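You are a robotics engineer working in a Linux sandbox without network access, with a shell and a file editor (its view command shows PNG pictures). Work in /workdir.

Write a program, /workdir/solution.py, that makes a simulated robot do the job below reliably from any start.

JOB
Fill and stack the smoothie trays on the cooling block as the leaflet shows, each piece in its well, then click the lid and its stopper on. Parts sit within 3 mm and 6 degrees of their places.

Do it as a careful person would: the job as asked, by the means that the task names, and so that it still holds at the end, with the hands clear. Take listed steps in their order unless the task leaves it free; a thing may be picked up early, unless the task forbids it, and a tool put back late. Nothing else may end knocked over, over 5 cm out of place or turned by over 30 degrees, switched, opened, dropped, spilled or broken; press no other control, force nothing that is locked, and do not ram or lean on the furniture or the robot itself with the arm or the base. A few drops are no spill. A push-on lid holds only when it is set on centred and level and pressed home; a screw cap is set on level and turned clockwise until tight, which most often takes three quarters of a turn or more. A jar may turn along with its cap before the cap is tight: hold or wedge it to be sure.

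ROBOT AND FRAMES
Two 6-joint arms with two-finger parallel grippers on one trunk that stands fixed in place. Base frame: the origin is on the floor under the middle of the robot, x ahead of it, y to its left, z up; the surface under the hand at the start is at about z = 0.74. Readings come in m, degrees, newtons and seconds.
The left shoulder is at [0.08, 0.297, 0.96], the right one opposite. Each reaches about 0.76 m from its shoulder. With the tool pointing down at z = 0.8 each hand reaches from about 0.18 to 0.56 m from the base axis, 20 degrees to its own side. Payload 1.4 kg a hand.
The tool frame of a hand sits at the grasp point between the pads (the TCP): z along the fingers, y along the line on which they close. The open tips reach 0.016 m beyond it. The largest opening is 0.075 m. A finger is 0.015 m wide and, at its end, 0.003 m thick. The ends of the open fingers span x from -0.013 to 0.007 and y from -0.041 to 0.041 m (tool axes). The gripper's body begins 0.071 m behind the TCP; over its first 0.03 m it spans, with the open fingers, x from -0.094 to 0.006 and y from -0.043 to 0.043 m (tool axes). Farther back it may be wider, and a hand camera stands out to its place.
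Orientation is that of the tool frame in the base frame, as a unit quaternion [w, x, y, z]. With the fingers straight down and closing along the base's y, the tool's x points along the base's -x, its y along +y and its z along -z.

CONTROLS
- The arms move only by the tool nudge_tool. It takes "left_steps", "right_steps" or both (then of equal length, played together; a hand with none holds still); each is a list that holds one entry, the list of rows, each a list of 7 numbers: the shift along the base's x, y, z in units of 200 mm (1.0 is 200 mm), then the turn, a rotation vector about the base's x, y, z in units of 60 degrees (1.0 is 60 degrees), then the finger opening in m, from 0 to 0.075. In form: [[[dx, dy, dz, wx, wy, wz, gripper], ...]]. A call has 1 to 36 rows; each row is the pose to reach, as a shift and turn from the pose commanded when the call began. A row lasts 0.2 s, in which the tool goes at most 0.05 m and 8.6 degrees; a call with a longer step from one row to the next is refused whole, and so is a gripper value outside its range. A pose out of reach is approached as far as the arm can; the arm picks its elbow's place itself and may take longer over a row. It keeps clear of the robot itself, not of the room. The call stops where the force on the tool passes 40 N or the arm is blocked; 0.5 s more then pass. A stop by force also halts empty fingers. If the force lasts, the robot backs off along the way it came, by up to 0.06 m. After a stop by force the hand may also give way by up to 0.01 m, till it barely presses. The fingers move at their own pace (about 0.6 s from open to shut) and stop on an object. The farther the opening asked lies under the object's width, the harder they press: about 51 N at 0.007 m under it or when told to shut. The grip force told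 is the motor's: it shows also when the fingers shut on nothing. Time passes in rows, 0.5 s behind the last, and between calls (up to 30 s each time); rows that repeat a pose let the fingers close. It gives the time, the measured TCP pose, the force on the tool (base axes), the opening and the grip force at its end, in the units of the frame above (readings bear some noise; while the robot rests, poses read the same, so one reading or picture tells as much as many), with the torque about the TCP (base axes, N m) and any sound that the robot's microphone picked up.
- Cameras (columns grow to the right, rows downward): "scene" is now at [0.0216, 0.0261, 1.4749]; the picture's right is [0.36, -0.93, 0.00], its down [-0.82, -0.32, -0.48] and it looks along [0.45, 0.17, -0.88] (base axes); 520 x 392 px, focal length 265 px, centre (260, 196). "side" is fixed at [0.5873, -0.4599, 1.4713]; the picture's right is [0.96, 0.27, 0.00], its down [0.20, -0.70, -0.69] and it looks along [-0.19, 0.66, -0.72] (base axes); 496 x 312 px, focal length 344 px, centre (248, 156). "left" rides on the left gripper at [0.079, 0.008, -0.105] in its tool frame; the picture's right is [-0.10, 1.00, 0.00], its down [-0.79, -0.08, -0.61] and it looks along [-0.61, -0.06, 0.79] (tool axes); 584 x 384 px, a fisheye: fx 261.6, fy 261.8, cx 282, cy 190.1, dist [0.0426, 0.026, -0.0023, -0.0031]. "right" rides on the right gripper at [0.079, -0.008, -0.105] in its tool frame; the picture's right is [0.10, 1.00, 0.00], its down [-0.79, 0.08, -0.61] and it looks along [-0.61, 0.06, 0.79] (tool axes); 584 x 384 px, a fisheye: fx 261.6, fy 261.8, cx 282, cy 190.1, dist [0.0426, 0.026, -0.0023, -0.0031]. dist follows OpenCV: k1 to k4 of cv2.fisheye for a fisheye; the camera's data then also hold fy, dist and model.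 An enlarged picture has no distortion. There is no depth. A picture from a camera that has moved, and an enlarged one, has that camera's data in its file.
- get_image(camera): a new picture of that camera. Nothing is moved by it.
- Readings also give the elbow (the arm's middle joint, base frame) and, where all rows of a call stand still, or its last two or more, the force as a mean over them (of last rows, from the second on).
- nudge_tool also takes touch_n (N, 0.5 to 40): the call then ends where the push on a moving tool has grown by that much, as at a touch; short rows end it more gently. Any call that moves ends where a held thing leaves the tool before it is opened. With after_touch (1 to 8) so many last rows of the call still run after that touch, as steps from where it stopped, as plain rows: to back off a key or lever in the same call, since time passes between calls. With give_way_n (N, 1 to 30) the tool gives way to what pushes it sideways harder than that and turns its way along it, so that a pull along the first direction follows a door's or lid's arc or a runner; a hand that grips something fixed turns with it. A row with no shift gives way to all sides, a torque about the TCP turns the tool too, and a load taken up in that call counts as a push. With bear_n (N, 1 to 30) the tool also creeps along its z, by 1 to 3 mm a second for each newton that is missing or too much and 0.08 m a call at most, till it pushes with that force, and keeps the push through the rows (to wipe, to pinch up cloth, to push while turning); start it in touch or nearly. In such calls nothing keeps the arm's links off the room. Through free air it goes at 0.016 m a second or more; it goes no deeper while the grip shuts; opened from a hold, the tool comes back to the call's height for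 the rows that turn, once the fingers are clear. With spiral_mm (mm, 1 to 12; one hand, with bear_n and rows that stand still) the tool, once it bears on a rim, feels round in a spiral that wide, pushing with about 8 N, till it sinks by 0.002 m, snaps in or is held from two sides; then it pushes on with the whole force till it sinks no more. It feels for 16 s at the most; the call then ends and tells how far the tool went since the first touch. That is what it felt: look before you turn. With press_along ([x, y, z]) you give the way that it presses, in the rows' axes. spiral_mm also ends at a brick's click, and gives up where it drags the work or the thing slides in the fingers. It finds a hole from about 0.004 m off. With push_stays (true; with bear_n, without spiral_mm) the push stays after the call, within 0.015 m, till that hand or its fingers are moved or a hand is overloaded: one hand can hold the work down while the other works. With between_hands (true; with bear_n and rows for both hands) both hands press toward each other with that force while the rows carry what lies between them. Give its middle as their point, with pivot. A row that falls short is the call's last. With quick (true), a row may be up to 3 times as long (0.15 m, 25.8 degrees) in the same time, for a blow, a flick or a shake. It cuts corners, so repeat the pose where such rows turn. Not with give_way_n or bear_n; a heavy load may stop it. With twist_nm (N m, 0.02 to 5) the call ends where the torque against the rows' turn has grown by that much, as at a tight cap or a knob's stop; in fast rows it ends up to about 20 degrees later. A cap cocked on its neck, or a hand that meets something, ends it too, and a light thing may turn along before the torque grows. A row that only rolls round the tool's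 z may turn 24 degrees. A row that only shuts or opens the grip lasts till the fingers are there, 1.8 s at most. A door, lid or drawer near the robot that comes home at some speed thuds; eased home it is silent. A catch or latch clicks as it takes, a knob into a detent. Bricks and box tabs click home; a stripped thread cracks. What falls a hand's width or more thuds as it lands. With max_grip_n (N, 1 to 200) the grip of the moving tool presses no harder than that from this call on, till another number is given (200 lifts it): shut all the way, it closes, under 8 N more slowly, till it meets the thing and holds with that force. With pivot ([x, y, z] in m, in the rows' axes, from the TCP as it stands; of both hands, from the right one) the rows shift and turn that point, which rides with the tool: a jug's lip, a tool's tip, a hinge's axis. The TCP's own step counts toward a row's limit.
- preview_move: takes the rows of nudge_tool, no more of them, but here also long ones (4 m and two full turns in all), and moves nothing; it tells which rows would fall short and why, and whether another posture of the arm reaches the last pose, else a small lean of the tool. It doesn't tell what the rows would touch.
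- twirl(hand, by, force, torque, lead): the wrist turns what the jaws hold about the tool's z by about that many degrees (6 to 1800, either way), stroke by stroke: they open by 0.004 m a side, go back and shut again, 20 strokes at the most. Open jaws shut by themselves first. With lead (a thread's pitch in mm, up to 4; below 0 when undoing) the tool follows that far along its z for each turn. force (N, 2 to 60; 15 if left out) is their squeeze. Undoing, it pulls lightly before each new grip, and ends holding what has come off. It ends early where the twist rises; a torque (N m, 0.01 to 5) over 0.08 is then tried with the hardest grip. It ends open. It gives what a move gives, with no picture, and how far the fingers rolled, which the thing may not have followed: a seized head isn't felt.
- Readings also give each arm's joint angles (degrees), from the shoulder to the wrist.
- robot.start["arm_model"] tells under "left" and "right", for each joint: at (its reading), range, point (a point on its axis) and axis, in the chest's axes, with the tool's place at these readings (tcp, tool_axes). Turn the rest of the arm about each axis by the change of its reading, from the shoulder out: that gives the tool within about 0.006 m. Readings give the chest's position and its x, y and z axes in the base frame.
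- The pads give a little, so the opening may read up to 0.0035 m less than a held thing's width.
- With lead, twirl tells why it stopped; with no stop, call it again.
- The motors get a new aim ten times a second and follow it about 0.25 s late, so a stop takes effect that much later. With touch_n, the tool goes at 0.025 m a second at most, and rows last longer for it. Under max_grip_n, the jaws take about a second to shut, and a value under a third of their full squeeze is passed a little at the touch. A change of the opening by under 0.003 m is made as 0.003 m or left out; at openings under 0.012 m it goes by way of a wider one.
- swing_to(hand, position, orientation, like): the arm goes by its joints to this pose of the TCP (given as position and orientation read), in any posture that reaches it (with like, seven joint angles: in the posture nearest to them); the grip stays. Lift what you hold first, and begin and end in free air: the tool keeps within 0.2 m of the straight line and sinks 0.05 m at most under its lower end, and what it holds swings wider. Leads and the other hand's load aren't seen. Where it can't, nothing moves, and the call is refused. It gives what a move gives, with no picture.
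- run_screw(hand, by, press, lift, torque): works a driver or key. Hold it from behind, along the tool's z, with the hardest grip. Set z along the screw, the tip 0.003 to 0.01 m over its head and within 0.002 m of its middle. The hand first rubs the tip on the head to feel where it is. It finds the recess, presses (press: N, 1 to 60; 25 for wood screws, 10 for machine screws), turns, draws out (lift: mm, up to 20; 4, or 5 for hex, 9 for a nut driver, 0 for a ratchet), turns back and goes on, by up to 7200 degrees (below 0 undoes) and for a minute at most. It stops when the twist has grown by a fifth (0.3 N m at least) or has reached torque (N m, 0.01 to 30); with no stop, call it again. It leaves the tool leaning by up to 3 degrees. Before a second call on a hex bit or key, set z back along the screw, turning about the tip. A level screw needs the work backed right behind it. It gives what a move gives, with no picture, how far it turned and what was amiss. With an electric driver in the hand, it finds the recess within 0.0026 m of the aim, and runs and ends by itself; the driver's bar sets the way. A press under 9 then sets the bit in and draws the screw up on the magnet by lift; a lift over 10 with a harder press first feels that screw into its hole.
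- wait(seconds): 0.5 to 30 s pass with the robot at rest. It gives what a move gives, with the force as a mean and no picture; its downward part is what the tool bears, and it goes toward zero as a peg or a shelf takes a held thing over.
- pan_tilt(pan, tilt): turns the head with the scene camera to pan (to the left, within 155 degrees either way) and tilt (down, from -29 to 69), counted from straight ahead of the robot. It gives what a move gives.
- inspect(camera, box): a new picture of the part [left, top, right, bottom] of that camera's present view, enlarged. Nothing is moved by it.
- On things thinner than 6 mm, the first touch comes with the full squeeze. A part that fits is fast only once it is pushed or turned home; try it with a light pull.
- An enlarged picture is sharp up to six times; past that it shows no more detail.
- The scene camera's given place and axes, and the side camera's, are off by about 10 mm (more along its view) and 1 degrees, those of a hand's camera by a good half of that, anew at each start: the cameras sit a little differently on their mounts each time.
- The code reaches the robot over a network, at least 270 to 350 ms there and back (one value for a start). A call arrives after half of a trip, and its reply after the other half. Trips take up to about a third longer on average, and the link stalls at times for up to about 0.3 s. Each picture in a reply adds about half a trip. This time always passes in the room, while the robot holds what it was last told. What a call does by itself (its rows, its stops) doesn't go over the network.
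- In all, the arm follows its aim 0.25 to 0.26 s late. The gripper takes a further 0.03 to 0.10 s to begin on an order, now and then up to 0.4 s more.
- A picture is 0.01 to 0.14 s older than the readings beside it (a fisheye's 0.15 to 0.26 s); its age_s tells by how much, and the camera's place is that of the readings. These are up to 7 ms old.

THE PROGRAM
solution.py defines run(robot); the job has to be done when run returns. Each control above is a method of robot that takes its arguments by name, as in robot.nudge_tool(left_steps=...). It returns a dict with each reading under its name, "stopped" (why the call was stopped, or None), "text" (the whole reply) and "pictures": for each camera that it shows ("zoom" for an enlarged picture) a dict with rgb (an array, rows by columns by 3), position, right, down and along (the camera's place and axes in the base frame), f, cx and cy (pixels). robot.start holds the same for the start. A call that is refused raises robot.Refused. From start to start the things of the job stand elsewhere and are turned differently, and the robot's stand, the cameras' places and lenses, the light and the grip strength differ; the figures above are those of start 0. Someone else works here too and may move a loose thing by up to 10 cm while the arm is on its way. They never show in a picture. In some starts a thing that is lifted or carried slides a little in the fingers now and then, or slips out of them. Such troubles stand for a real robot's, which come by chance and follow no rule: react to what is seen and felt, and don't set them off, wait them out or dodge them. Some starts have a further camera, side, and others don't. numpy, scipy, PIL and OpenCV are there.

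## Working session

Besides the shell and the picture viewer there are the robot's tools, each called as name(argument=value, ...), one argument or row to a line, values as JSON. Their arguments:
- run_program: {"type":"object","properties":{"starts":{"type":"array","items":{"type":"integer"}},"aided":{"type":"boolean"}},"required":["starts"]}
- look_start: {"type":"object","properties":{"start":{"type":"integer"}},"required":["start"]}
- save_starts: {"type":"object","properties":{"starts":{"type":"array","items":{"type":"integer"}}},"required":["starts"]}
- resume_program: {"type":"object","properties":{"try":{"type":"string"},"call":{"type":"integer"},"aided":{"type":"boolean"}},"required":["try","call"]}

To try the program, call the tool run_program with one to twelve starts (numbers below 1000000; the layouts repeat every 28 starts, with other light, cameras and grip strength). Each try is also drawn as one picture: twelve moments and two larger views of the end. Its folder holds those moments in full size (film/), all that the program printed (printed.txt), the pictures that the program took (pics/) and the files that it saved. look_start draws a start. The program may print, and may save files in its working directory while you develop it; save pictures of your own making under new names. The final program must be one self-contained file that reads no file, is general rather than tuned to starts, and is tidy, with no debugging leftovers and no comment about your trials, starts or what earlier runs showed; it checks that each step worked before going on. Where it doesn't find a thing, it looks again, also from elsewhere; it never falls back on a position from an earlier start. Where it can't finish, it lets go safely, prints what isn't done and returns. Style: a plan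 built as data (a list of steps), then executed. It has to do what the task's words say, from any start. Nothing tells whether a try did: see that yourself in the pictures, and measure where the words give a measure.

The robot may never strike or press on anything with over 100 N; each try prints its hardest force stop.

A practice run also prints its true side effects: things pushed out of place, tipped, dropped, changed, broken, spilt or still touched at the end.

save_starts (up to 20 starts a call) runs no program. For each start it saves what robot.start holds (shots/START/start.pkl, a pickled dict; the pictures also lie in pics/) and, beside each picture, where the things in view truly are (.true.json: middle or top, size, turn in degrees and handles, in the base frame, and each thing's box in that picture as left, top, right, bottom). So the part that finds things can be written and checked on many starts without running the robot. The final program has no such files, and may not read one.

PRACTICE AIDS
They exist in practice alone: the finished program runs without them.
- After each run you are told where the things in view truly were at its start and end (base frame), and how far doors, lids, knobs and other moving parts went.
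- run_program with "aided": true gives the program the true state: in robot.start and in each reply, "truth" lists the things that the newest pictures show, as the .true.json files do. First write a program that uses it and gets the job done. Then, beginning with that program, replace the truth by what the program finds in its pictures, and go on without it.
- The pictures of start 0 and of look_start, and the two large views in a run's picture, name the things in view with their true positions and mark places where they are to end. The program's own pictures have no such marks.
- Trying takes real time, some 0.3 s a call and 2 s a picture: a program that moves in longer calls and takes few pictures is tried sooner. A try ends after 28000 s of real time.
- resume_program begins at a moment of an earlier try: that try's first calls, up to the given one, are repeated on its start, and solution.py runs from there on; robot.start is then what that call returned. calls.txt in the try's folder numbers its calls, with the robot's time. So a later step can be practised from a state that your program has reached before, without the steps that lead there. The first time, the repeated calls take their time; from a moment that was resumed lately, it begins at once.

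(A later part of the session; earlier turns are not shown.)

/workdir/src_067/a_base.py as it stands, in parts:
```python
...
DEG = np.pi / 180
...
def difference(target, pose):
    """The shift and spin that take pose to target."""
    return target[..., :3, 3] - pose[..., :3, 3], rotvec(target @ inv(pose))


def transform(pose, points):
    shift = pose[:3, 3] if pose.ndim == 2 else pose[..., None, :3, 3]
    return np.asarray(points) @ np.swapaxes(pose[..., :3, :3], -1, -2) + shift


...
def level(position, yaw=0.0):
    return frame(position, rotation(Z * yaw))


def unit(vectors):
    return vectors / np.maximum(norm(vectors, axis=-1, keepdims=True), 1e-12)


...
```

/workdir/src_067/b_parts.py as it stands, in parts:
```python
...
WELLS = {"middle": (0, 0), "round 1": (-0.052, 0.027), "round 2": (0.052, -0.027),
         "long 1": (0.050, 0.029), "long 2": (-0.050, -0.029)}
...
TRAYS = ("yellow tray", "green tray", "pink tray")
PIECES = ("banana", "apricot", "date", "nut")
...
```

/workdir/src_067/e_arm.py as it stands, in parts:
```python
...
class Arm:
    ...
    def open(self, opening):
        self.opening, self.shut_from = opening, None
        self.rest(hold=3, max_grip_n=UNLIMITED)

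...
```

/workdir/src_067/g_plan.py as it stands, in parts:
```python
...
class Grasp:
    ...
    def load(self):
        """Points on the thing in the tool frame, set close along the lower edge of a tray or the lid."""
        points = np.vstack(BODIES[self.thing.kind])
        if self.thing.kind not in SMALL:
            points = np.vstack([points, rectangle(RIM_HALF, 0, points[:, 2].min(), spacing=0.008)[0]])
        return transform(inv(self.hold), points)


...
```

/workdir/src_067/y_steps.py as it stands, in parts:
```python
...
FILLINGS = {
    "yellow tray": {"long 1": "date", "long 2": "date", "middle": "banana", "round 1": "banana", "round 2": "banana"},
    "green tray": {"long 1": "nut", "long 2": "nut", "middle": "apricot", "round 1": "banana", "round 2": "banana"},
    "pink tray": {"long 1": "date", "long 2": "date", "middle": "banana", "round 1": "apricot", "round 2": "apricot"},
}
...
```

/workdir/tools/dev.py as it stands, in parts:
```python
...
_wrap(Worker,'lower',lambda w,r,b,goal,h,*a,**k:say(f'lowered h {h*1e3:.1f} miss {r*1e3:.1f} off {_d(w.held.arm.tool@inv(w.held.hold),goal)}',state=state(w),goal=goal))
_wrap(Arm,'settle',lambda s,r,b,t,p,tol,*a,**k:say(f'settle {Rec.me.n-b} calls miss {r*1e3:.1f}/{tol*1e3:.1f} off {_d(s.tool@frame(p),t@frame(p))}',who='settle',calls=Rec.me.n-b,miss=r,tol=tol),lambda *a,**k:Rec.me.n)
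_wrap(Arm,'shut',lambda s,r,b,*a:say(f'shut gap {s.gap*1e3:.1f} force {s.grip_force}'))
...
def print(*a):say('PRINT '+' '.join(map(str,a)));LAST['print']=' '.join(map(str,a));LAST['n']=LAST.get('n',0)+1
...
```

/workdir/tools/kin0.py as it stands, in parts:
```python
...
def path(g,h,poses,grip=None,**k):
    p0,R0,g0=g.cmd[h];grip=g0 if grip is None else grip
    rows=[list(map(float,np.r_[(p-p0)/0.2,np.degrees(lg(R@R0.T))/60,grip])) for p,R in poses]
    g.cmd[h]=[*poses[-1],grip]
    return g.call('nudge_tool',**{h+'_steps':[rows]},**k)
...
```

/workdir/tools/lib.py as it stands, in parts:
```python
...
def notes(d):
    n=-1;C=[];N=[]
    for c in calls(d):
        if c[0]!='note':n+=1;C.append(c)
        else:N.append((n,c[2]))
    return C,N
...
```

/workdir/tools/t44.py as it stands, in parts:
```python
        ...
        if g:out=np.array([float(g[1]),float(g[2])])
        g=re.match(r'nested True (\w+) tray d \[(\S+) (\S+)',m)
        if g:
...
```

View /workdir/v/a.png

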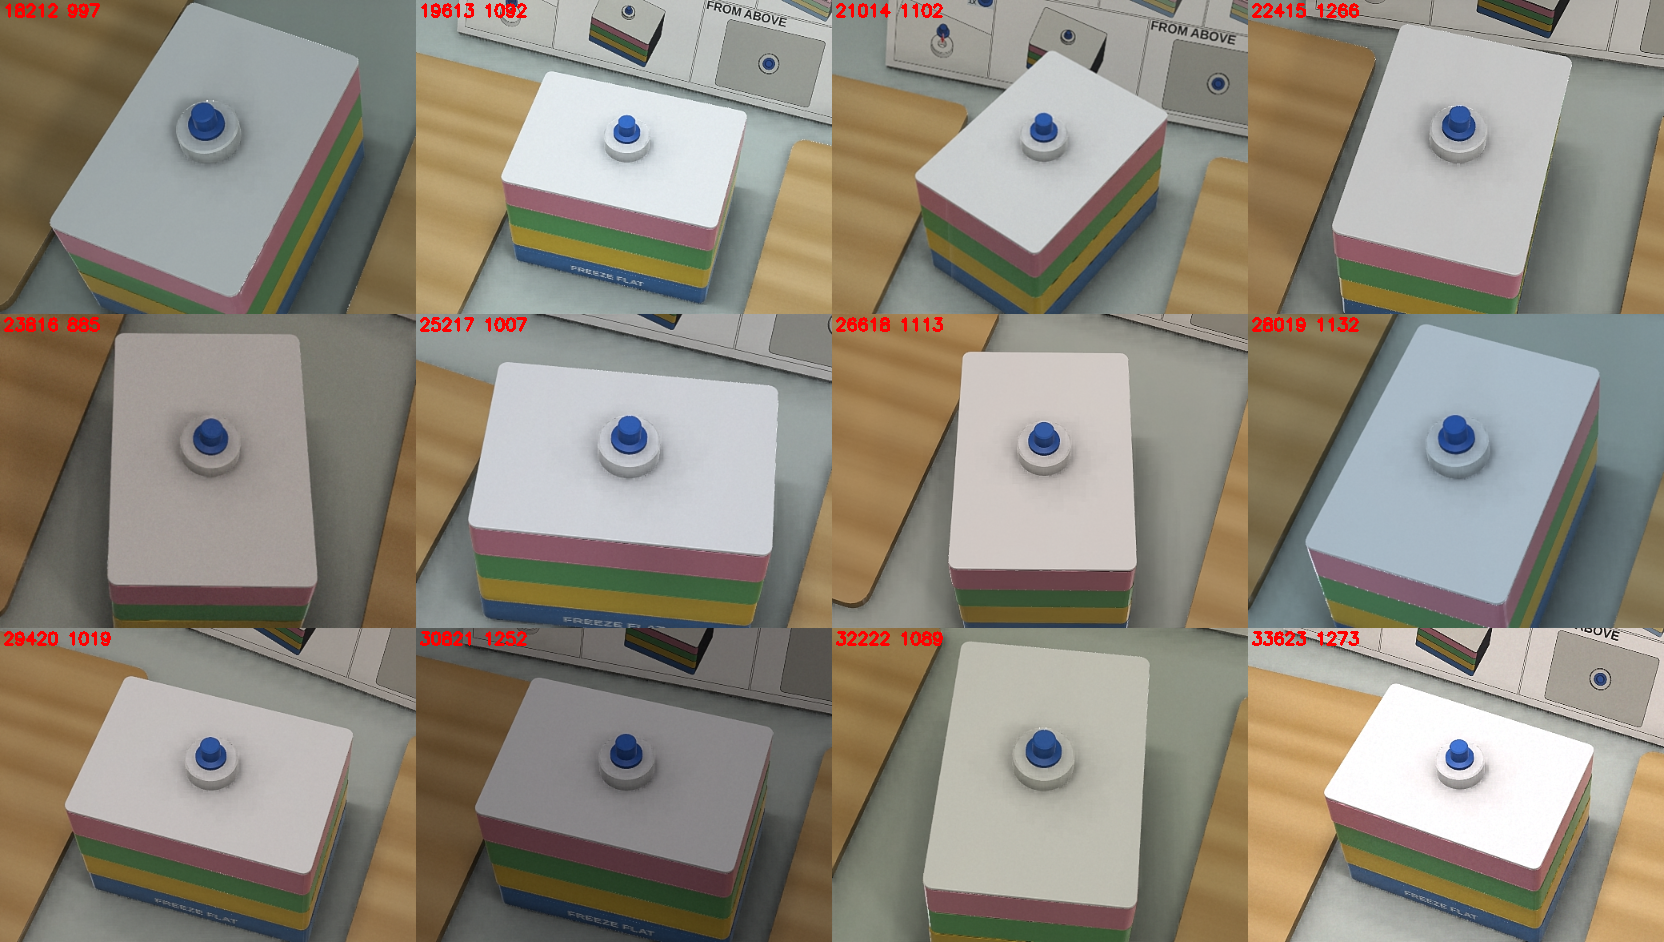

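```bash
cd /workdir; tools/r <<'E'
from t19 import *
import os
for p in sorted(glob.glob('runs/06[56]_*')):
    d=os.path.basename(p);C,N=notes(d);M=[(n,k) for n,k in N if 'msg' in k]
    for i,(n,k) in enumerate(M):
        if k['msg'].startswith('nested True'):
            P=[m['msg'] for _,m in M[max(i-12,0):i] if m['msg'].startswith(('push','settle'))][-4:]
            print(d[9:],n,k['msg'][12:].replace(' tray',''),'|',*[x.replace(' moved ','>').replace('push ','').replace('settle ','').replace(' calls miss','c') [:44] for x in P])
E
```

```text
14009 99 yellow d [-1.3 -0.8 1.1 -0.2 -0.1 -0.1] | [-1.8 -1.4 0.0]>[-1.0 -1.0 -0.5 -0.1 0.1 -0. [-1.1 -0.9 -6.0]>[-1.6 -2.3 -1.4 -0.4 1.4 -0 [0.0 0.0 0.0]>[2.8 1.8 1.4 -0.1 -0.4 0.3] 4c 1.6/0.5 off [-1.3 -0.3 -1.2 -0.1 0.3 -0.0
14009 222 green d [-0.4 -0.2 0.1 0.0 0.2 179.9] | [-1.4 1.8 -0.0]>[-1.3 1.7 0.5 0.5 0.3 0.0] [-0.9 1.1 -6.0]>[0.4 2.6 -3.3 1.5 0.9 0.2] [0.0 0.0 0.0]>[1.4 -0.9 0.6 -0.0 -0.1 -0.1] 4c 0.4/0.5 off [0.4 -0.0 0.2 -0.0 -0.3 -0.0]
14009 671 pink d [-0.0 1.5 0.1 0.1 -0.2 -180.0] | [-1.4 1.8 -0.0]>[-2.5 2.5 -0.1 0.5 0.5 0.1] [-0.9 1.1 -6.0]>[1.7 3.0 -3.0 1.8 0.6 0.3] [0.0 0.0 0.0]>[0.4 -1.7 0.9 -0.0 -0.1 -0.2] 4c 0.4/0.5 off [0.1 -0.1 0.6 -0.0 -0.2 -0.1]
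2801 111 yellow d [-1.3 -0.8 0.7 -0.2 -0.1 -0.1] | [-1.7 -1.5 0.0]>[-0.4 -1.5 -0.0 -0.2 0.1 -0. [-1.1 -0.9 -6.0]>[-2.2 -0.8 -3.0 -0.8 2.1 -0 [0.0 0.0 0.0]>[1.6 1.0 1.1 0.0 -0.1 0.2] 2c 0.4/0.5 off [-0.3 -0.1 -0.4 -0.1 -0.0 0.0
2801 234 green d [-0.9 0.4 0.7 0.1 0.3 179.9] | [-1.5 1.7 -0.0]>[-1.4 2.2 0.6 0.4 0.3 0.1] [-0.9 1.1 -6.0]>[0.0 1.5 -4.4 1.4 1.3 -0.0] [0.0 0.0 0.0]>[1.3 -0.2 1.3 0.0 0.0 0.0] 4c 0.2/0.5 off [0.1 0.2 0.1 -0.0 -0.3 -0.0]
2801 347 pink d [0.3 0.2 0.2 0.1 -0.3 -180.0] | [-1.5 1.7 -0.0]>[-1.6 2.7 0.5 0.6 0.3 0.1] [-0.9 1.1 -6.0]>[-0.2 1.4 -3.5 0.9 0.8 0.1] [0.0 0.0 0.0]>[2.0 -1.2 1.6 0.0 -0.3 -0.1] 4c 0.8/0.5 off [-0.7 -0.2 -0.5 -0.0 -0.1 -0.
402 102 yellow d [-0.5 -0.1 0.1 0.3 -0.1 179.7] | [-1.4 1.8 0.0]>[-1.2 2.4 0.4 0.7 0.2 -0.0] [-0.9 1.1 -6.0]>[0.9 0.1 -1.7 0.8 0.2 0.2] [0.0 0.0 0.0]>[0.7 -0.1 0.4 0.2 -0.1 -0.1] 3c 0.4/0.5 off [-0.1 0.2 -0.3 0.0 -0.2 0.1]
402 223 green d [-0.8 1.3 -0.2 -0.1 0.0 0.1] | [-1.4 1.8 0.0]>[-0.4 0.8 0.1 0.2 0.1 0.0] [-0.9 1.1 -6.0]>[-0.2 0.8 -1.6 1.3 0.8 0.2] [0.0 0.0 0.0]>[1.1 -1.2 0.8 0.1 -0.2 -0.1] 4c 0.7/0.5 off [0.1 -0.7 0.2 -0.1 -0.3 -0.1]
402 445 pink d [1.1 -0.4 0.3 -0.0 -0.0 0.0] | [1.3 -1.8 -0.0]>[1.8 -2.9 0.5 -0.5 -0.4 -0.1 [0.8 -1.1 -6.0]>[-0.4 0.3 -4.0 -0.6 -0.9 -0. [0.0 0.0 0.0]>[-0.3 0.2 0.3 0.0 0.0 -0.1] 4c 0.8/0.5 off [0.6 -0.5 0.1 0.2 0.2 0.1]
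405 100 yellow d [-1.0 -0.5 0.3 -0.1 -0.1 -0.2] | [-1.5 -1.7 0.0]>[-0.6 -1.4 -0.1 -0.4 0.2 -0. [-1.0 -1.0 -6.0]>[-1.6 -2.0 -2.0 -1.6 1.4 -0 [0.0 0.0 0.0]>[1.8 2.0 0.9 -0.0 -0.1 0.3] 4c 0.9/0.5 off [-0.5 -0.3 -0.9 -0.1 0.1 -0.1
405 257 green d [-0.7 0.8 0.6 -0.4 -0.4 -180.0] | [-1.7 1.5 -0.0]>[-2.1 2.4 0.5 0.4 0.4 0.1] [-1.0 1.0 -6.0]>[0.0 1.1 -1.8 0.6 0.9 -0.1] [0.0 0.0 0.0]>[1.8 -0.5 0.8 0.0 0.0 0.0] 4c 0.9/0.5 off [-0.9 0.1 -0.4 -0.0 -0.2 -0.1
405 432 pink d [-1.2 1.2 -0.0 0.2 0.5 179.9] | [-1.7 1.5 0.0]>[-1.6 2.7 0.3 0.5 0.3 0.1] [-1.0 1.0 -6.0]>[0.4 1.5 -3.2 1.0 1.1 0.1] [0.0 0.0 0.0]>[1.1 -0.6 1.0 -0.2 -0.2 -0.0] 4c 0.8/0.5 off [-0.8 -0.0 -0.3 -0.0 -0.2 -0.
14009 107 yellow d [-0.8 -0.7 -0.1 -0.0 -0.1 -0.2] | [-1.8 -1.4 -0.0]>[-0.6 -0.3 -0.1 -0.1 0.1 -0 [-1.1 -0.9 -6.0]>[-1.3 -2.2 -3.5 -0.6 2.6 -0 [0.0 0.0 0.0]>[2.0 1.1 2.0 -0.0 -0.1 0.2] 4c 1.4/0.5 off [-1.2 -0.1 -0.9 -0.2 0.2 -0.0
14009 227 green d [0.4 -0.1 -0.4 -0.3 0.0 179.8] | [-1.4 1.8 -0.0]>[-2.1 3.9 1.1 1.1 0.4 0.0] [-0.9 1.1 -6.0]>[0.5 1.5 0.5 0.8 -0.0 0.1] [0.0 0.0 0.0]>[0.9 -0.1 0.2 0.0 0.0 0.0] 2c 0.5/0.5 off [-0.2 0.1 -0.3 -0.1 -0.2 0.2]
14009 438 pink d [-1.3 1.3 0.3 -0.4 0.1 180.0] | [-1.4 1.8 -0.0]>[-1.9 2.5 0.3 0.5 0.4 0.1] [-0.9 1.1 -6.0]>[1.0 3.2 -3.3 1.6 0.5 0.5] [0.0 0.0 0.0]>[0.3 -1.7 3.1 -0.0 0.1 -0.2] 4c 2.0/0.5 off [-1.9 0.0 -1.4 0.0 0.2 -0.1]
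14009 584 pink d [-1.0 -0.1 0.4 -0.1 0.1 -0.1] | [-1.4 1.8 -0.0]>[-1.9 1.5 -0.3 0.2 0.4 0.1] [-0.9 1.1 -6.0]>[1.0 2.1 -1.3 1.2 0.8 0.4] [0.0 0.0 0.0]>[1.8 -0.8 0.9 0.1 -0.1 -0.1] 3c 0.3/0.5 off [-0.2 -0.1 -0.2 -0.1 -0.3 -0.
402 104 yellow d [0.5 -0.3 -0.0 0.3 -0.2 179.9] | [-1.4 1.8 0.0]>[-0.6 1.1 0.7 0.3 0.2 -0.1] [-0.9 1.1 -6.0]>[0.2 0.4 -1.6 1.4 0.6 0.1] [0.0 0.0 0.0]>[1.3 -0.8 0.7 -0.0 -0.2 -0.1] 4c 0.8/0.5 off [-0.7 -0.4 -0.2 -0.0 -0.1 0.0
402 243 green d [0.4 1.1 -0.3 0.0 -0.0 0.2] | [-1.5 1.7 -0.1]>[-0.8 1.4 0.2 0.4 0.2 -0.0] [-0.9 1.1 -6.0]>[0.7 1.0 -0.4 1.5 0.3 0.1] [0.0 0.0 0.0]>[1.1 -0.5 0.5 0.1 -0.1 -0.1] 4c 0.3/0.5 off [-0.1 0.1 -0.3 -0.0 -0.3 -0.1
402 460 pink d [-1.5 -3.3 0.1 -0.0 -0.0 -1.2] | [-1.7 -1.5 0.1]>[-2.7 -2.6 0.8 -0.6 0.6 -0.0 [-1.1 -0.9 -6.0]>[-1.3 -2.0 -2.1 -1.1 0.8 -0 [0.0 0.0 0.0]>[1.2 0.1 0.5 -0.3 -0.1 0.1] 4c 0.4/0.5 off [-0.3 0.2 -0.1 -0.0 -0.1 0.1]
402 635 yellow d [0.1 -0.3 -0.4 0.0 -0.2 -0.1] | [1.8 1.4 -0.0]>[2.8 1.8 0.9 0.3 -0.5 0.1] [1.1 0.9 -6.0]>[-1.3 -0.3 -3.8 0.7 -1.3 -0.0 [0.0 0.0 0.0]>[0.0 -0.5 0.3 0.3 -0.1 -0.1] 4c 0.8/0.5 off [-0.1 0.8 -0.1 0.0 0.5 -0.0]
402 678 green d [0.9 0.9 -0.5 -0.0 -0.1 -0.1] | [1.8 1.4 -0.0]>[1.7 1.9 0.3 0.3 -0.3 0.1] [1.1 0.9 -6.0]>[-0.8 1.2 -4.2 1.0 -0.8 -0.2] [0.0 0.0 0.0]>[0.1 -0.8 0.7 0.2 -0.3 -0.1] 4c 0.4/0.5 off [-0.4 0.1 -0.1 0.0 0.5 -0.1]
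402 898 pink d [1.4 1.7 -0.1 -0.0 -0.1 -0.3] | [1.8 1.4 -0.0]>[2.6 1.4 0.5 0.4 -0.5 0.0] [1.1 0.9 -6.0]>[-0.5 1.5 -3.6 1.1 -0.8 -0.2] [0.0 0.0 0.0]>[0.1 -0.5 0.5 0.1 -0.2 0.0] 3c 0.4/0.5 off [-0.1 0.1 -0.5 0.0 0.4 -0.1]
403 111 yellow d [-0.8 0.6 0.0 -0.1 -0.2 -0.0] | [-1.3 -1.8 0.0]>[-0.2 -1.3 0.0 -0.2 -0.0 -0. [-0.8 -1.2 -6.0]>[-2.0 -2.3 -1.8 -2.3 1.7 -0 [0.0 0.0 0.0]>[1.5 2.4 0.5 0.1 -0.1 0.4] 4c 0.4/0.5 off [0.2 0.2 0.3 0.1 0.0 0.1]
403 228 green d [-0.3 -0.3 -0.0 0.2 0.2 179.8] | [-1.8 1.3 0.0]>[-2.2 0.9 0.3 0.2 0.5 0.0] [-1.2 0.8 -6.0]>[-1.1 0.6 -3.7 0.7 1.6 0.0] [0.0 0.0 0.0]>[2.7 -1.1 1.1 -0.1 -0.3 -0.1] 4c 1.0/0.5 off [-1.0 0.1 -0.4 -0.1 -0.2 -0.1
403 373 pink d [-1.5 0.7 0.3 0.2 0.3 180.0] | [-1.8 1.3 0.0]>[-2.7 0.9 -0.0 0.2 0.6 0.0] [-1.1 0.8 -6.0]>[-0.0 0.3 -0.6 0.1 0.2 0.0] [0.0 0.0 0.0]>[1.8 -0.3 0.9 -0.0 -0.1 -0.0] 3c 0.5/0.5 off [-0.3 0.3 -0.1 -0.1 -0.3 0.2]
403 511 pink d [-0.2 -0.5 -0.1 -0.1 -0.1 -0.2] | [-1.8 1.3 0.0]>[-2.4 0.9 -0.1 0.2 0.5 0.0] [-1.1 0.8 -6.0]>[-0.1 0.1 -1.1 0.3 0.9 0.0] [0.0 0.0 0.0]>[1.9 -0.0 0.9 0.2 -0.2 -0.1] 4c 0.4/0.5 off [-0.1 0.3 -0.2 -0.1 -0.4 -0.0
404 102 yellow d [0.1 0.6 0.1 -0.1 -0.1 -0.1] | [-1.5 1.7 0.0]>[-0.6 1.5 0.2 0.3 0.1 -0.1] [-0.9 1.0 -6.0]>[-0.8 -0.9 -1.9 1.4 0.8 0.2] [0.0 0.0 0.0]>[1.9 0.4 0.5 0.4 -0.2 0.1] 4c 1.0/0.5 off [0.8 0.5 -0.3 0.3 -0.3 0.0]
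404 219 green d [-0.5 -0.0 0.5 0.5 0.3 179.9] | [-1.7 -1.5 0.0]>[-1.0 -1.0 -0.1 -0.2 0.2 0.2 [-1.0 -0.9 -6.0]>[-2.8 -1.1 -2.4 -2.0 1.7 -0 [0.0 0.0 0.0]>[0.6 -0.2 0.3 -0.0 -0.1 0.0] 3c 0.3/0.5 off [-0.3 -0.1 0.1 0.0 -0.0 -0.0]
404 358 pink d [-4.8 -0.1 0.0 -4.8 0.6 179.5] | [-1.7 -1.5 -0.0]>[-5.6 -2.5 1.3 -0.7 1.2 0.3 [-1.0 -1.0 -6.0]>[-2.9 -1.8 -1.5 -1.4 0.9 -0 [0.0 0.0 0.0]>[0.6 1.0 0.4 0.0 -0.0 0.1] 4c 1.3/0.5 off [0.2 -1.2 0.2 -0.4 -0.0 -0.1]
404 495 green d [0.2 -0.3 -0.0 -0.0 -0.0 -0.2] | [-1.5 1.7 0.0]>[-0.8 0.8 0.8 0.2 0.2 0.0] [-1.0 1.0 -6.0]>[-2.7 0.4 -3.7 1.8 1.7 0.5] [0.0 0.0 0.0]>[1.9 0.3 0.6 0.6 -0.3 -0.4] 4c 0.6/0.5 off [0.6 0.1 0.3 0.0 -0.2 0.1]
404 571 pink d [1.9 1.7 -0.0 -0.1 -0.0 -0.1] | [1.7 1.5 -0.0]>[2.2 1.7 0.2 0.5 -0.5 -0.0] [1.0 0.9 -6.0]>[-0.7 0.0 -4.0 0.8 -0.9 -0.2] [0.0 0.0 0.0]>[0.4 0.1 0.8 0.2 -0.1 -0.0] 3c 0.4/0.5 off [0.3 0.2 -0.2 -0.0 0.4 0.1]
```

```bash
cd /workdir; cat > tools/t60.py <<'E'
from t19 import *
import os
def strict(d):
    """errors of every part from its place, counted from the block and from its own tray (last truth seen)"""
    C,N=notes(d);fl={};rel={}
    for c in C:
        T=c[2].get('truth') or []
        now={t['name'].split()[0]:t for t in T if t['size'][0]>.15}
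        if 'cooling' not in now:continue
        B=level(now['cooling']['centre'],now['cooling']['yaw']*DEG)
        for i,tr in enumerate(TRAYS):
            t=now.get(tr.split()[0])
            if not t:continue
            l=transform(inv(B),t['centre'])-[0,0,.028+.031*i]
            if norm(l)>.008:continue
            fl[tr]=l*1e3;P=level(t['centre'],t['yaw']*DEG)
            for wl,kind in FILLINGS[tr].items():
                for p in T:
                    s=np.array([*WELLS[wl],-.001 if kind=='banana' else -.003])
                    e=transform(inv(P),p['centre'])-s
                    if kind in p['name'] and norm(e)<.012:
                        flip=np.array([1,1,1]) if np.cos((t['yaw']-now['cooling']['yaw'])*DEG)>0 else np.array([-1,-1,1])
                        rel[tr,wl]=(norm(e)*1e3,norm(transform(inv(B),p['centre'])-s*flip-[0,0,.028+.031*i])*1e3)
    return fl,rel
if __name__=='__main__':
  for r in sys.argv[1:]:
    for p in sorted(glob.glob(f'runs/{r}_*')):
        d=os.path.basename(p);fl,rel=strict(d);R=np.array(list(rel.values())).reshape(-1,2)
        print(d,*[v[:2].round(1) for v in fl.values()],len(R),'own',np.median(R[:,0]).round(1),R[:,0].max().round(1),'block',np.median(R[:,1]).round(1),R[:,1].max().round(1),(R[:,1]>3).sum())
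E
tools/r tools/t60.py 057 058; tools/r <<'E'
from t19 import *
C,N=notes('066_start403');print([c[2]['truth'][:2] for c in C if c[2].get('truth')][-1])
E
```

```text
057_start473 [-1.1 -0.9] [-1.1 -1.9] [-2.1 -1.9] 12 own 1.3 3.2 block 2.8 4.8 5
057_start474 [ 0.9 -0.5] [ 0.4 -1.4] [-0.1 -2.2] 12 own 1.0 1.7 block 2.1 2.9 0
057_start475 [-0. -0.] [-0.9  1.1] [-1.9  1.2] 12 own 1.0 2.4 block 1.1 3.7 3
057_start476 [1.1 0.9] [0.1 1. ] [-0.9  1.1] 12 own 1.5 2.7 block 1.7 2.2 0
057_start477 [ 0.1 -1. ] [ 1.1 -0.9] [ 1.1 -1.9] 12 own 0.8 2.5 block 1.8 3.7 1
057_start478 [-0. -1.] [-1. -2.] [-2.1 -3. ] 12 own 1.0 3.6 block 2.5 4.5 5
057_start479 [ 0.1 -1. ] [ 0.1 -2. ] [ 0.1 -1. ] 12 own 1.1 2.5 block 2.3 3.2 1
057_start480 [ 0. -0.] [-1.4  0.4] [-1.7 -1. ] 12 own 0.9 2.5 block 1.5 3.8 1
057_start481 [-0. -1.] [ 1. -0.] [ 2. -0.] 12 own 1.4 3.0 block 2.5 4.5 5
057_start482 [-0.8  1.1] [-0.8  1.1] 5 own 1.4 6.6 block 1.8 7.9 1
057_start483 [-0.1 -1. ] [-1.2 -1.9] [-1.4 -2.9] 12 own 1.0 1.9 block 2.6 4.5 4
057_start484 [1.2 0.8] [1.2 0.8] [2.3 1.6] 12 own 1.4 3.4 block 3.2 5.8 7
058_start482 [1.1 0.8] [1.3 1.8] [2.3 1.7] 12 own 1.0 2.2 block 2.6 3.7 3
058_start541 [-0.9 -1.1] [-0.9 -1.1] [-0.7 -2.1] 12 own 1.0 2.0 block 2.0 3.2 2
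058_start542 [-1.  -0.1] [-1.9 -1.2] [-1.9 -1.2] 12 own 0.8 1.9 block 2.6 4.1 3
058_start543 [1.1 0.8] [1.3 1.8] [2.3 1.7] 12 own 1.4 3.6 block 2.6 6.2 4
058_start544 [-1.  -0.1] [-0.9 -1.1] [ 0.1 -2. ] 12 own 0.9 2.5 block 1.5 2.8 0
058_start545 [ 1. -0.] [ 2.  -1.1] [ 1.9 -2.1] 12 own 1.1 2.4 block 2.5 4.3 5
058_start546 [0.6 1.3] [0.9 0.3] [1.5 1.6] 12 own 1.2 2.8 block 2.3 4.1 1
058_start547 [0. 0.] [-0. -1.] [-0.1 -2. ] 12 own 1.0 2.8 block 1.2 2.4 0
058_start548 [-1.   0.3] [-1.   0.3] [-1.9  0.6] 12 own 1.7 2.4 block 1.9 3.7 2
058_start549 [-1.2 -0.8] [-1.4 -1.7] [-1.6 -2.7] 12 own 0.8 1.7 block 1.9 3.9 2
058_start550 [ 1.  -0.3] [ 1.6 -1.6] [ 2.5 -1.9] 12 own 1.4 3.7 block 2.6 6.5 5
058_start551 [1. 0.] [1. 0.] [2.  0.1] 12 own 1.2 2.7 block 1.6 4.1 4
[{'name': 'cooling block', 'centre': [0.488, 0.183, 0.755], 'size': [0.18, 0.125, 0.03], 'yaw': 99.0, 'tilt': 0, 'foot_top_z': [0.74, 0.77]}, {'name': 'yellow freezer tray', 'centre': [0.487, 0.184, 0.783], 'size': [0.18, 0.125, 0.036], 'yaw': -81.0, 'tilt': 0, 'foot_top_z': [0.765, 0.801]}]
```

```bash
cd /workdir; cat > tools/t61.py <<'E'
from t19 import *
import os,pickle
def series(d):
    C,N=notes(d);S={}
    for n,c in enumerate(C):
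        T=c[2].get('truth') or []
        now={t['name'].split()[0]:t for t in T if t['size'][0]>.15}
        for i,tr in enumerate(TRAYS):
            t=now.get(tr.split()[0])
            if not t or abs(t['centre'][2]-.783-.031*i)>.003 or t['centre'][1]>.33:continue
            P=level(t['centre'],t['yaw']*DEG)
            for wl,kind in FILLINGS[tr].items():
                for p in T:
                    s=np.array([*WELLS[wl],-.001 if kind=='banana' else -.003])
                    e=np.array(p['centre'])-transform(P,s)
                    if kind in p['name'] and norm(e)<.008 and abs(e[2])<.0021:S.setdefault((tr,wl),[]).append((n,e*1e3,transform(P,s),p['tilt']))
    V=[(n,k) for n,k in N if k.get('who')=='sits']
    out=[]
    for (tr,wl),s in S.items():
        v=[(n,difference(k['pose'],k['seat'])[0]*1e3,k['ok']) for n,k in V if norm(k['seat'][:3,3]-s[-1][2])<.012]
        ok=[x for x in v if x[2]]
        if not ok:continue
        at_=lambda n:min(s,key=lambda x:abs(x[0]-n))[1]
        out.append(dict(d=d,tray=tr,well=wl,kind=FILLINGS[tr][wl],first=ok[0][1],last=ok[-1][1],n0=ok[0][0],n1=ok[-1][0],t0=at_(ok[0][0]),t1=at_(ok[-1][0]),end=s[-1][1],rej=[x[1] for x in v if not x[2]],s=s))
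    return out
if __name__=='__main__':
    R=[r for a in sys.argv[1:] for p in sorted(glob.glob(f'runs/{a}_*')) for r in series(os.path.basename(p))]
    pickle.dump(R,open('/tmp/ser.pkl','wb'))
E
tools/r tools/t61.py 057 058; tools/r <<'E'
from t19 import *
import pickle
R=pickle.load(open('/tmp/ser.pkl','rb'));print(len(R))
for kind in PIECES:
    r=[x for x in R if x['kind']==kind];A=lambda k:np.array([x[k] for x in r])[:,:2]
    q=lambda v:np.percentile(norm(v,axis=1),[50,75,90,100]).round(1)
    print(kind,len(r),'seen',q(A('first')),'mean',A('first').mean(0).round(2),'true0',q(A('t0')),A('t0').mean(0).round(2),'end',q(A('end')),'seen-true',(A('last')-A('t1')).mean(0).round(2),(A('last')-A('t1')).std(0).round(2),'moved',q(A('end')-A('t0')),'rej',sum(bool(x['rej']) for x in r))
for x in R:
    if norm(x['end'][:2])>2.7:
        ch=[(n,e[:2].round(1).tolist()) for (n,e,_,_),(_,p,_,_) in zip(x['s'][1:],x['s']) if n>x['n0'] and norm(e-p)>.8]
        print(x['d'][9:],x['tray'][0],x['well'],x['kind'],x['n0'],x['n1'],'seen',x['first'][:2].round(1),x['last'][:2].round(1),'true',x['t0'][:2].round(1),x['end'][:2].round(1),ch[:5])
E
```

```text
208
banana 103 seen [0.7 1.1 1.5 2. ] mean [-0.23 -0.03] true0 [1.  1.2 1.7 2.5] [-0.15  0.03] end [1.  1.5 2.  3.2] seen-true [-0.09 -0.07] [0.46 0.38] moved [1.  1.  1.4 2.2] rej 2
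apricot 36 seen [1.1 1.5 2.  2.1] mean [-0.03 -0.28] true0 [1.4 2.1 2.3 2.6] [-0.02 -0.33] end [1.4 2.2 2.9 3.6] seen-true [-0.03 -0.03] [0.51 0.5 ] moved [1.  1.4 2.2 3.6] rej 6
date 36 seen [1.  1.5 1.7 1.9] mean [-0.25  0.14] true0 [1.2 1.7 1.9 2.6] [-0.32 -0.04] end [1.1 1.7 2.3 3.6] seen-true [-0.17  0.12] [0.56 0.4 ] moved [1.  1.4 2.  2.2] rej 1
nut 33 seen [0.8 1.3 1.5 1.9] mean [0.03 0.3 ] true0 [1.  1.6 1.8 2.2] [-0.22  0.26] end [1.  1.7 2.  3. ] seen-true [0.23 0.03] [0.56 0.64] moved [1.  1.  1.4 2. ] rej 2
473 p round 1 apricot 812 812 seen [-2.  -0.7] [-2.  -0.7] true [-2.2 -0.9] [-3.2  0.1] [(840, [-3.2, 0.1])]
478 p round 1 apricot 946 971 seen [ 1.2 -1.7] [ 1.2 -1.8] true [ 1. -1.] [ 2. -3.] [(998, [2.0, -3.0]), (1002, [1.0, -3.0]), (1061, [2.0, -3.0]), (1063, [1.0, -3.0]), (1064, [2.0, -3.0])]
481 g long 1 nut 429 549 seen [-1.3  0.2] [-1.2  0.2] true [-2.  1.] [-3.  0.] [(578, [-2.0, 0.0]), (765, [-2.0, 1.0]), (800, [-3.0, 0.0])]
484 p round 2 apricot 778 843 seen [-1.5 -0.3] [-1.5 -0.3] true [-2.4 -0.1] [-3.4 -0.1] [(865, [-1.4, -0.1]), (866, [-2.4, -0.1]), (902, [-3.4, -0.1])]
543 p long 1 date 961 1122 seen [-1.4  1. ] [-1.5  1. ] true [-1.5  0.8] [-3.5  0.8] [(1151, [-2.5, 0.8]), (1152, [-1.5, 0.8]), (1154, [-2.5, 0.8]), (1157, [-3.5, 0.8]), (1220, [-2.5, 0.8])]
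546 p middle banana 855 948 seen [-1.2  1.4] [-1.2  1.4] true [-2.  1.] [-2.  2.] [(875, [-2.0, 2.0]), (975, [-2.0, 1.0]), (976, [-1.0, 1.0]), (977, [-1.0, 2.0]), (979, [-2.0, 2.0])]
547 p round 1 apricot 909 1034 seen [ 0.9 -1.4] [ 1.1 -1.5] true [ 1.1 -1.8] [ 2.1 -1.8] [(964, [0.1, -1.8]), (967, [1.1, -1.8]), (985, [1.1, -0.8]), (988, [1.1, -1.8]), (1012, [1.1, -0.8])]
550 p long 1 date 890 1069 seen [-0.1 -0.7] [ 0.1 -1.3] true [-0.7 -1.6] [-2.7 -0.6] [(1058, [0.3, -1.6]), (1101, [-2.7, -0.6]), (1102, [-2.7, -0.6])]
550 p middle banana 890 1046 seen [-1.   0.1] [-1.   0.1] true [-1.  0.] [-3.  1.] [(1058, [0.0, 0.0]), (1100, [-1.0, -1.0]), (1101, [-2.0, 1.0]), (1103, [-3.0, 1.0]), (1106, [-2.0, 1.0])]
550 p round 1 apricot 1018 1046 seen [ 0.2 -0.4] [ 0.3 -0.4] true [ 0.4 -0.4] [-2.6  1.6] [(1058, [1.4, -0.4]), (1099, [0.4, -0.4]), (1100, [0.4, -1.4]), (1101, [-1.6, 1.6]), (1103, [-2.6, 1.6])]
551 g round 2 banana 657 657 seen [-1.   0.8] [-1.   0.8] true [-1.   0.8] [-2.   1.8] [(683, [-1.0, 1.8]), (956, [-2.0, 1.8])]
```

```bash
cd /workdir; tools/r <<'E'
from t19 import *
def show(d,a,b):
    C,N=notes(d);prev=None;print(d)
    for n in range(a,b+1):
        T=C[n][2].get('truth') or [];M=[k['msg'][:62] for m,k in N if m==n and 'msg' in k and not k['msg'].startswith(('settle','check','sits'))]
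        S={t['name'][0]:np.array([*np.round(np.array(t['centre'])*1e3),t['yaw'],t['tilt']]).astype(int) for t in T if t['size'][0]>.15}
        P=np.array([t['centre'] for t in T if t['size'][0]<.05 and t['centre'][2]>.83])*1e3
        s=''
        if prev and T:
            s=' '.join(f'{k}{(v-prev[0][k]).tolist()}'.replace(' ','') for k,v in S.items() if k in prev[0] and (v!=prev[0][k]).any())
            if len(P)==len(prev[1]) and len(P) and np.abs(P-prev[1]).max()>.5:s+=' P'+str((P-prev[1]).round().astype(int).tolist()).replace(' ','')
        if s or M:print(' ',n,*M,C[n][2].get('heard') or '',s)
        if T:prev=S,P
show('058_start550',1052,1108);show('058_start543',1140,1160);show('057_start478',985,1003)
E
```

```text
058_start550
  1055 shut gap 36.2 force 50.4  
  1058 PRINT lid on the pink tray: the left arm did not get there: st  p[-1,1,0,0,0] P[[0,1,0],[0,1,0],[0,1,0],[0,1,0]]
  1069 survey b/y/g/p ban1 apr2 dat2 sto1 pin1 lid1 hol1 === lid on the pink tray choose left lid at [411.3 -20.7 757.0] yaw 163 tilt 0.0 cost 1  
  1073 sight grey sup 0.94 d [1.6 1.0 -0.7 0.1 -0.2 0.2] approach left lid at [412.9 -19.7 756.3] yaw 163 tilt 0.2 cost  
  1082 shut gap 37.1 force 50.1  
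  1087 carried to [381.0 145.2 866.4] yaw -163 tilt 0.2 lean 0  
  1089 watch_hold grey sup 0.52 d [0.9 0.0 -0.0 -0.1 -0.1 -0.0] nest pink sup 0.78 d [-0.1 -0.0 -0.0 -0.0 0.0 0.0]  
  1092 lowered h 10.0 miss 1.5 off [-0.8 -1.1 9.6 -0.3 0.0 0.0]  
  1094 watch_hold grey sup 0.55 d [-0.5 -0.8 -0.0 -0.1 -0.4 -0.1]  
  1098 lowered h -1.0 miss 1.1 off [-1.3 0.0 0.3 -0.5 -0.7 -0.1]  
  1099 lowered h -1.0 miss 1.7 off [-1.4 0.5 -1.8 0.1 0.3 -0.1]   P[[0,0,0],[0,0,0],[0,0,0],[-1,0,0]]
  1100 push [-2.0 1.1 0.0] moved [-4.4 2.7 2.0 0.6 0.9 0.0]  y[0,0,0,-1,0] g[-1,1,0,0,0] p[-2,1,0,0,0] P[[-3,0,0],[-2,1,0],[-2,1,0],[-2,0,0]]
  1101 push [-1.3 0.7 -6.0] moved [0.5 -0.6 -3.4 0.5 1.0 0.0]  y[0,0,0,1,0] g[-1,1,0,0,0] p[-1,0,0,0,0] P[[-2,2,0],[-4,1,1],[-2,1,0],[-3,3,0]]
  1102 push [-0.0 -0.0 -8.0] moved [0.6 -0.3 -1.1 0.1 0.2 0.0]   P[[0,0,0],[0,0,-1],[0,0,0],[0,0,0]]
  1103 push [-0.0 -0.0 -14.0] moved [0.5 -0.6 -0.7 -0.1 -0.0 -0.0]   P[[-1,0,0],[0,0,0],[0,0,0],[-1,0,0]]
  1104 push [-0.0 -0.0 -20.0] moved [-0.8 -0.9 -1.3 0.0 0.2 -0.1]  
  1105 push [-0.0 -0.0 -26.0] moved [-0.5 0.4 -2.2 0.2 0.3 0.0] snap 
  1106 push [0.0 0.0 0.0] moved [1.1 0.2 3.1 0.1 -0.3 -0.0] press True calls 5   P[[1,0,0],[0,0,0],[0,0,0],[1,0,0]]
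058_start543
  1143 lowered h 10.0 miss 1.9 off [-0.6 1.6 9.6 0.4 0.3 0.0]  
  1145 watch_hold grey sup 0.61 d [-0.7 -0.8 -0.0 -0.2 -0.8 -0.3]  
  1149 lowered h -1.0 miss 1.7 off [-1.6 1.1 0.2 -0.2 -1.1 0.1]  
  1150 lowered h -1.0 miss 0.5 off [-0.6 -0.2 -1.2 0.1 -0.3 -0.1]  
  1151 push [-1.8 1.3 -0.0] moved [-2.7 0.8 0.3 0.2 0.6 0.0]   P[[0,0,0],[-1,0,0],[-1,0,0],[-1,0,0]]
  1152 push [-1.1 0.8 -6.0] moved [-0.6 0.9 -3.0 0.8 2.2 0.0]  p[0,1,0,0,0] P[[0,1,0],[1,1,0],[1,0,0],[0,1,0]]
  1153 push [-0.0 -0.0 -8.0] moved [0.8 -0.2 -0.3 0.0 0.1 0.0]   P[[1,0,0],[0,0,0],[0,0,0],[0,0,0]]
  1154 push [-0.0 -0.0 -14.0] moved [0.1 -0.3 -1.4 0.0 0.1 -0.0]  p[-1,0,0,0,0] P[[-1,0,0],[-2,0,0],[-1,0,0],[0,0,0]]
  1155 push [-0.0 -0.0 -20.0] moved [-1.6 0.3 -1.7 0.1 0.5 -0.0]  
  1156 push [-0.0 -0.0 -26.0] moved [-2.3 0.6 -3.1 0.2 0.9 0.0] snap  P[[0,0,0],[0,0,0],[1,0,0],[0,0,0]]
  1157 push [0.0 0.0 0.0] moved [6.4 -1.7 4.1 -0.3 -1.3 -0.0] press True calls 5  p[1,0,0,0,0] P[[1,0,0],[0,0,0],[0,0,0],[1,0,0]]
057_start478
  986 watch_hold grey sup 0.66 d [-0.1 1.0 0.0 -0.0 -1.1 0.1] nest pink sup 0.66 d [-0.4 -0.2 0.0 0.0 0.0 0.0]  
  989 lowered h 10.0 miss 1.6 off [0.2 1.1 10.7 0.2 0.1 -0.1]  
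  991 watch_hold grey sup 0.64 d [-1.3 -0.2 -0.0 -0.4 -0.7 -0.3]  
  995 lowered h -1.0 miss 2.0 off [-1.4 0.9 -2.3 -0.0 0.0 0.2]  
  996 lowered h -1.0 miss 1.4 off [1.1 -0.2 -2.1 0.3 0.5 -0.2]  
  997 push [-1.6 1.6 -0.0] moved [-3.6 1.5 0.5 0.3 0.7 0.0]   P[[0,0,0],[0,0,0],[-1,0,0],[0,0,0]]
  998 push [-1.0 1.0 -6.0] moved [-1.1 1.3 -2.7 0.7 1.1 0.2]  g[0,1,0,0,0] p[-1,2,0,0,0] P[[0,1,0],[0,0,0],[0,1,0],[-1,1,0]]
  999 push [-0.0 -0.0 -8.0] moved [2.1 -0.6 0.0 0.0 0.0 0.0]  
  1000 push [-0.0 -0.0 -14.0] moved [-1.3 0.4 -1.9 0.1 0.4 0.0]  
  1001 push [-0.0 -0.0 -20.0] moved [-0.5 -0.6 -1.3 0.1 0.3 -0.1] snap 
  1002 push [0.0 0.0 0.0] moved [1.8 -0.2 2.2 -0.0 -0.4 0.0] press True calls 4  p[1,0,0,0,0] P[[0,0,0],[0,0,0],[0,0,0],[1,0,0]]
```

```bash
cd /workdir; tools/r tools/t61.py 053 057 058; tools/r <<'E'
from t19 import *
import pickle
from collections import defaultdict
R=pickle.load(open('/tmp/ser.pkl','rb'));print(len(R))
G=defaultdict(list)
for x in R:G[x['d'],x['tray']].append(x)
res=defaultdict(list)
for d in sorted({x['d'] for x in R}):
    C,N=notes(d);starts={}
    for n,k in N:
        m=k.get('msg','')
        if m.startswith('==='):
            w=m.split()[1]
            key=w if w in('lid','stopper') else (w+' on' if 'tray on' in m else 'fill '+m.split()[4])
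            starts.setdefault(key,n)
    order=sorted(starts.items(),key=lambda kv:kv[1])+[('end',len(C))]
    for tr in TRAYS:
        X_=G.get((d,tr),[])
        for (name,a),(_,b) in zip(order,order[1:]):
            at_=lambda s,n:max((e for e in s if e[0]<=n),key=lambda e:e[0],default=None)
            D=[at_(x['s'],b)[1][:2]-at_(x['s'],a)[1][:2] for x in X_ if x['n0']<=a+1 and at_(x['s'],a)]
            if len(D)>=3:res[tr,name].append((norm(np.mean(D,0)),norm(D,axis=1).max(),d))
for k,v in res.items():
    a=np.array([x[:2] for x in v]);print(k,len(v),'mean shift p50/90/max',np.percentile(a[:,0],[50,90,100]).round(1),'worst piece',np.percentile(a[:,1],[50,90,100]).round(1),v[a[:,0].argmax()][2])
for tr in TRAYS:
    e=np.array([norm(x['end'][:2]) for x in R if x['tray']==tr]);f=np.array([norm(x['t0'][:2]) for x in R if x['tray']==tr]);print(tr,len(e),np.percentile(f,[50,90,99]).round(1),np.percentile(e,[50,90,99]).round(1),(e>3).sum())
E
```

```text
208
('yellow tray', 'green on') 17 mean shift p50/90/max [0.4 0.9 1. ] worst piece [1.  1.2 1.4] 058_start482
('yellow tray', 'fill green') 17 mean shift p50/90/max [0.  0.6 1.3] worst piece [0.  1.  1.4] 057_start482
('yellow tray', 'pink on') 16 mean shift p50/90/max [0.  0.8 1. ] worst piece [0.  1.2 1.9] 057_start477
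('yellow tray', 'fill pink') 16 mean shift p50/90/max [0.  0.  0.8] worst piece [0. 0. 1.] 058_start544
('yellow tray', 'lid') 16 mean shift p50/90/max [0.4 0.9 1. ] worst piece [1.  1.  1.8] 058_start482
('yellow tray', 'stopper') 16 mean shift p50/90/max [0.  0.3 1. ] worst piece [0. 1. 1.] 057_start484
('green tray', 'pink on') 16 mean shift p50/90/max [0.5 0.9 1. ] worst piece [1.  1.7 2. ] 057_start476
('green tray', 'fill pink') 16 mean shift p50/90/max [0.1 0.8 1.1] worst piece [0.5 1.2 1.4] 058_start549
('green tray', 'lid') 16 mean shift p50/90/max [0.5 0.8 1. ] worst piece [1.  1.4 1.4] 057_start484
('green tray', 'stopper') 16 mean shift p50/90/max [0.2 0.9 1. ] worst piece [1.  1.2 1.4] 058_start546
('pink tray', 'lid') 19 mean shift p50/90/max [0.7 1.4 1.8] worst piece [1.4 2.2 2.8] 057_start479
('pink tray', 'stopper') 19 mean shift p50/90/max [0.3 1.  1.2] worst piece [1.  1.1 1.4] 057_start476
yellow tray 68 [1.  1.7 2.1] [1.  1.6 2.1] 0
green tray 72 [1.  1.9 2.4] [1.1 2.  2.8] 1
pink tray 68 [1.2 2.2 2.6] [1.4 2.8 3.6] 6Traceback (most recent call last):
  File "/workdir/tools/t61.py", line 27, in <module>
    R=[r for a in sys.argv[1:] for p in sorted(glob.glob(f'runs/{a}_*')) for r in series(os.path.basename(p))]
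                                                                                  ~~~~~~^^^^^^^^^^^^^^^^^^^^^
  File "/workdir/tools/t61.py", line 4, in series
    C,N=notes(d);S={}
        ~~~~~^^^
  File "/workdir/tools/lib.py", line 105, in notes
    for c in calls(d):
             ~~~~~^^^
  File "/workdir/tools/lib.py", line 57, in calls
    f=open((d if d[0]=='/' else '/workdir/runs/'+d)+'/calls.pkl','rb');L=[]
FileNotFoundError: [Errno 2] No such file or directory: '/workdir/runs/053_start438/calls.pkl'
```

```bash
cd /workdir; cat > tools/t62.py <<'E'
from t19 import *
import os,re
from collections import defaultdict
def snap(C,n):
    for m in range(n,n-4,-1):
        T=C[m][2].get('truth')
        if T:
            S={t['name'][0]:np.array(t['centre'])*1e3 for t in T if t['size'][0]>.15}
            return S,{i:np.array(t['centre'])*1e3 for i,t in enumerate(T) if t['size'][0]<.05},len(T)
def phases(d,kind):
    C,N=notes(d);M=[(n,k) for n,k in N if 'msg' in k];out=[]
    for i,(n,k) in enumerate(M):
        if k['msg'].startswith('carried') and k['state']['held'][1]==kind and k['state']['held'][-1] is not None:
            seq=[]
            for m,q in M[i+1:]:
                if q['msg'].startswith(('survey','PRINT')):seq.append((m,'end'));break
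                if q['msg'].startswith(('lowered','push','press')):seq.append((m,q['msg']))
            P=[x for x in seq if x[1].startswith('push')];L=[x for x in seq if x[1].startswith('lowered')]
            if len(P)<3:continue
            o=unit(np.array([float(v) for v in re.findall(r'-?[\d.]+',P[0][1])[:2]]+[0]))
            marks=[('',L[0][0]),('dip',L[1][0]),('side',L[2][0]),('draw',P[0][0]),('level',P[1][0])]+([('press',P[-2][0])] if kind=='lid' else [])+[('unload',P[-1][0])]+([('ease',L[-1][0])] if kind!='lid' else [])+[('release',seq[-1][0])]
            out.append((o,[(a,snap(C,m)) for a,m in marks]))
    return out
if __name__=='__main__':
  for kind,below,z in (('lid','p',835),('pink tray','g',805)):
    res=defaultdict(list)
    for p in [p for a in sys.argv[1:] for p in sorted(glob.glob(f'runs/{a}_*'))]:
        for o,ph in phases(os.path.basename(p),kind):
            for (_,a),(name,b) in zip(ph,ph[1:]):
                if not a or not b or a[2]!=b[2] or below not in a[0]:continue
                dp=[b[1][i]-v for i,v in a[1].items() if z<v[2]<z+15 and i in b[1]]
                dt=b[0][below]-a[0][below]
                if dp:rel=np.mean(dp,0)-dt;res[name].append([*[(b[0][k]-a[0][k])@o if k in a[0] and k in b[0] else 0 for k in 'cygp'],rel@o,rel@np.cross(Z,o)])
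    print(kind,'columns: block yellow green pink | pieces rel along, across')
    for k,v in res.items():print(f'{k:8}',len(v),np.mean(v,0).round(2),'sd',np.std(v,0).round(1))
E
tools/r tools/t62.py 057 058 065
```

```text
lid columns: block yellow green pink | pieces rel along, across
dip      30 [0.   0.   0.   0.   0.   0.02] sd [0.  0.  0.  0.  0.1 0.1]
side     30 [ 0.    0.   -0.02  0.12  0.05  0.02] sd [0.  0.  0.1 0.3 0.2 0.3]
draw     30 [ 0.    0.04  0.31  0.86 -0.05  0.09] sd [0.  0.1 0.7 0.8 0.4 0.4]
level    30 [0.   0.36 0.65 0.77 0.24 0.04] sd [0.  0.6 0.8 0.8 0.7 0.6]
press    30 [ 0.02  0.05  0.07  0.05  0.17 -0.06] sd [0.1 0.3 0.5 0.6 0.5 0.3]
unload   30 [ 0.   -0.    0.   -0.12 -0.01 -0.  ] sd [0.  0.2 0.3 0.3 0.3 0.2]
release  30 [ 0.    0.02 -0.    0.07 -0.02 -0.01] sd [0.  0.1 0.2 0.4 0.1 0.1]
pink tray columns: block yellow green pink | pieces rel along, across
dip      27 [ 0.    0.    0.   -1.03  0.02 -0.01] sd [0.  0.  0.  1.3 0.1 0.1]
side     27 [ 0.    0.    0.15  3.95 -0.01  0.02] sd [0.  0.  0.3 1.3 0.2 0.3]
draw     27 [ 0.    0.09  0.68  1.39 -0.14  0.09] sd [0.  0.2 0.7 0.8 0.4 0.4]
level    27 [0.03 0.11 0.26 0.32 0.04 0.06] sd [0.1 0.2 0.4 0.9 0.3 0.4]
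unload   27 [ 0.   -0.    0.   -0.03 -0.01 -0.  ] sd [0.  0.2 0.  0.1 0.1 0.1]
ease     27 [ 0.   -0.02 -0.06 -1.28 -0.01  0.  ] sd [0.  0.2 0.2 0.7 0.1 0.1]
release  27 [ 0.    0.    0.   -0.13  0.    0.  ] sd [0.  0.  0.  0.4 0.  0. ]
```

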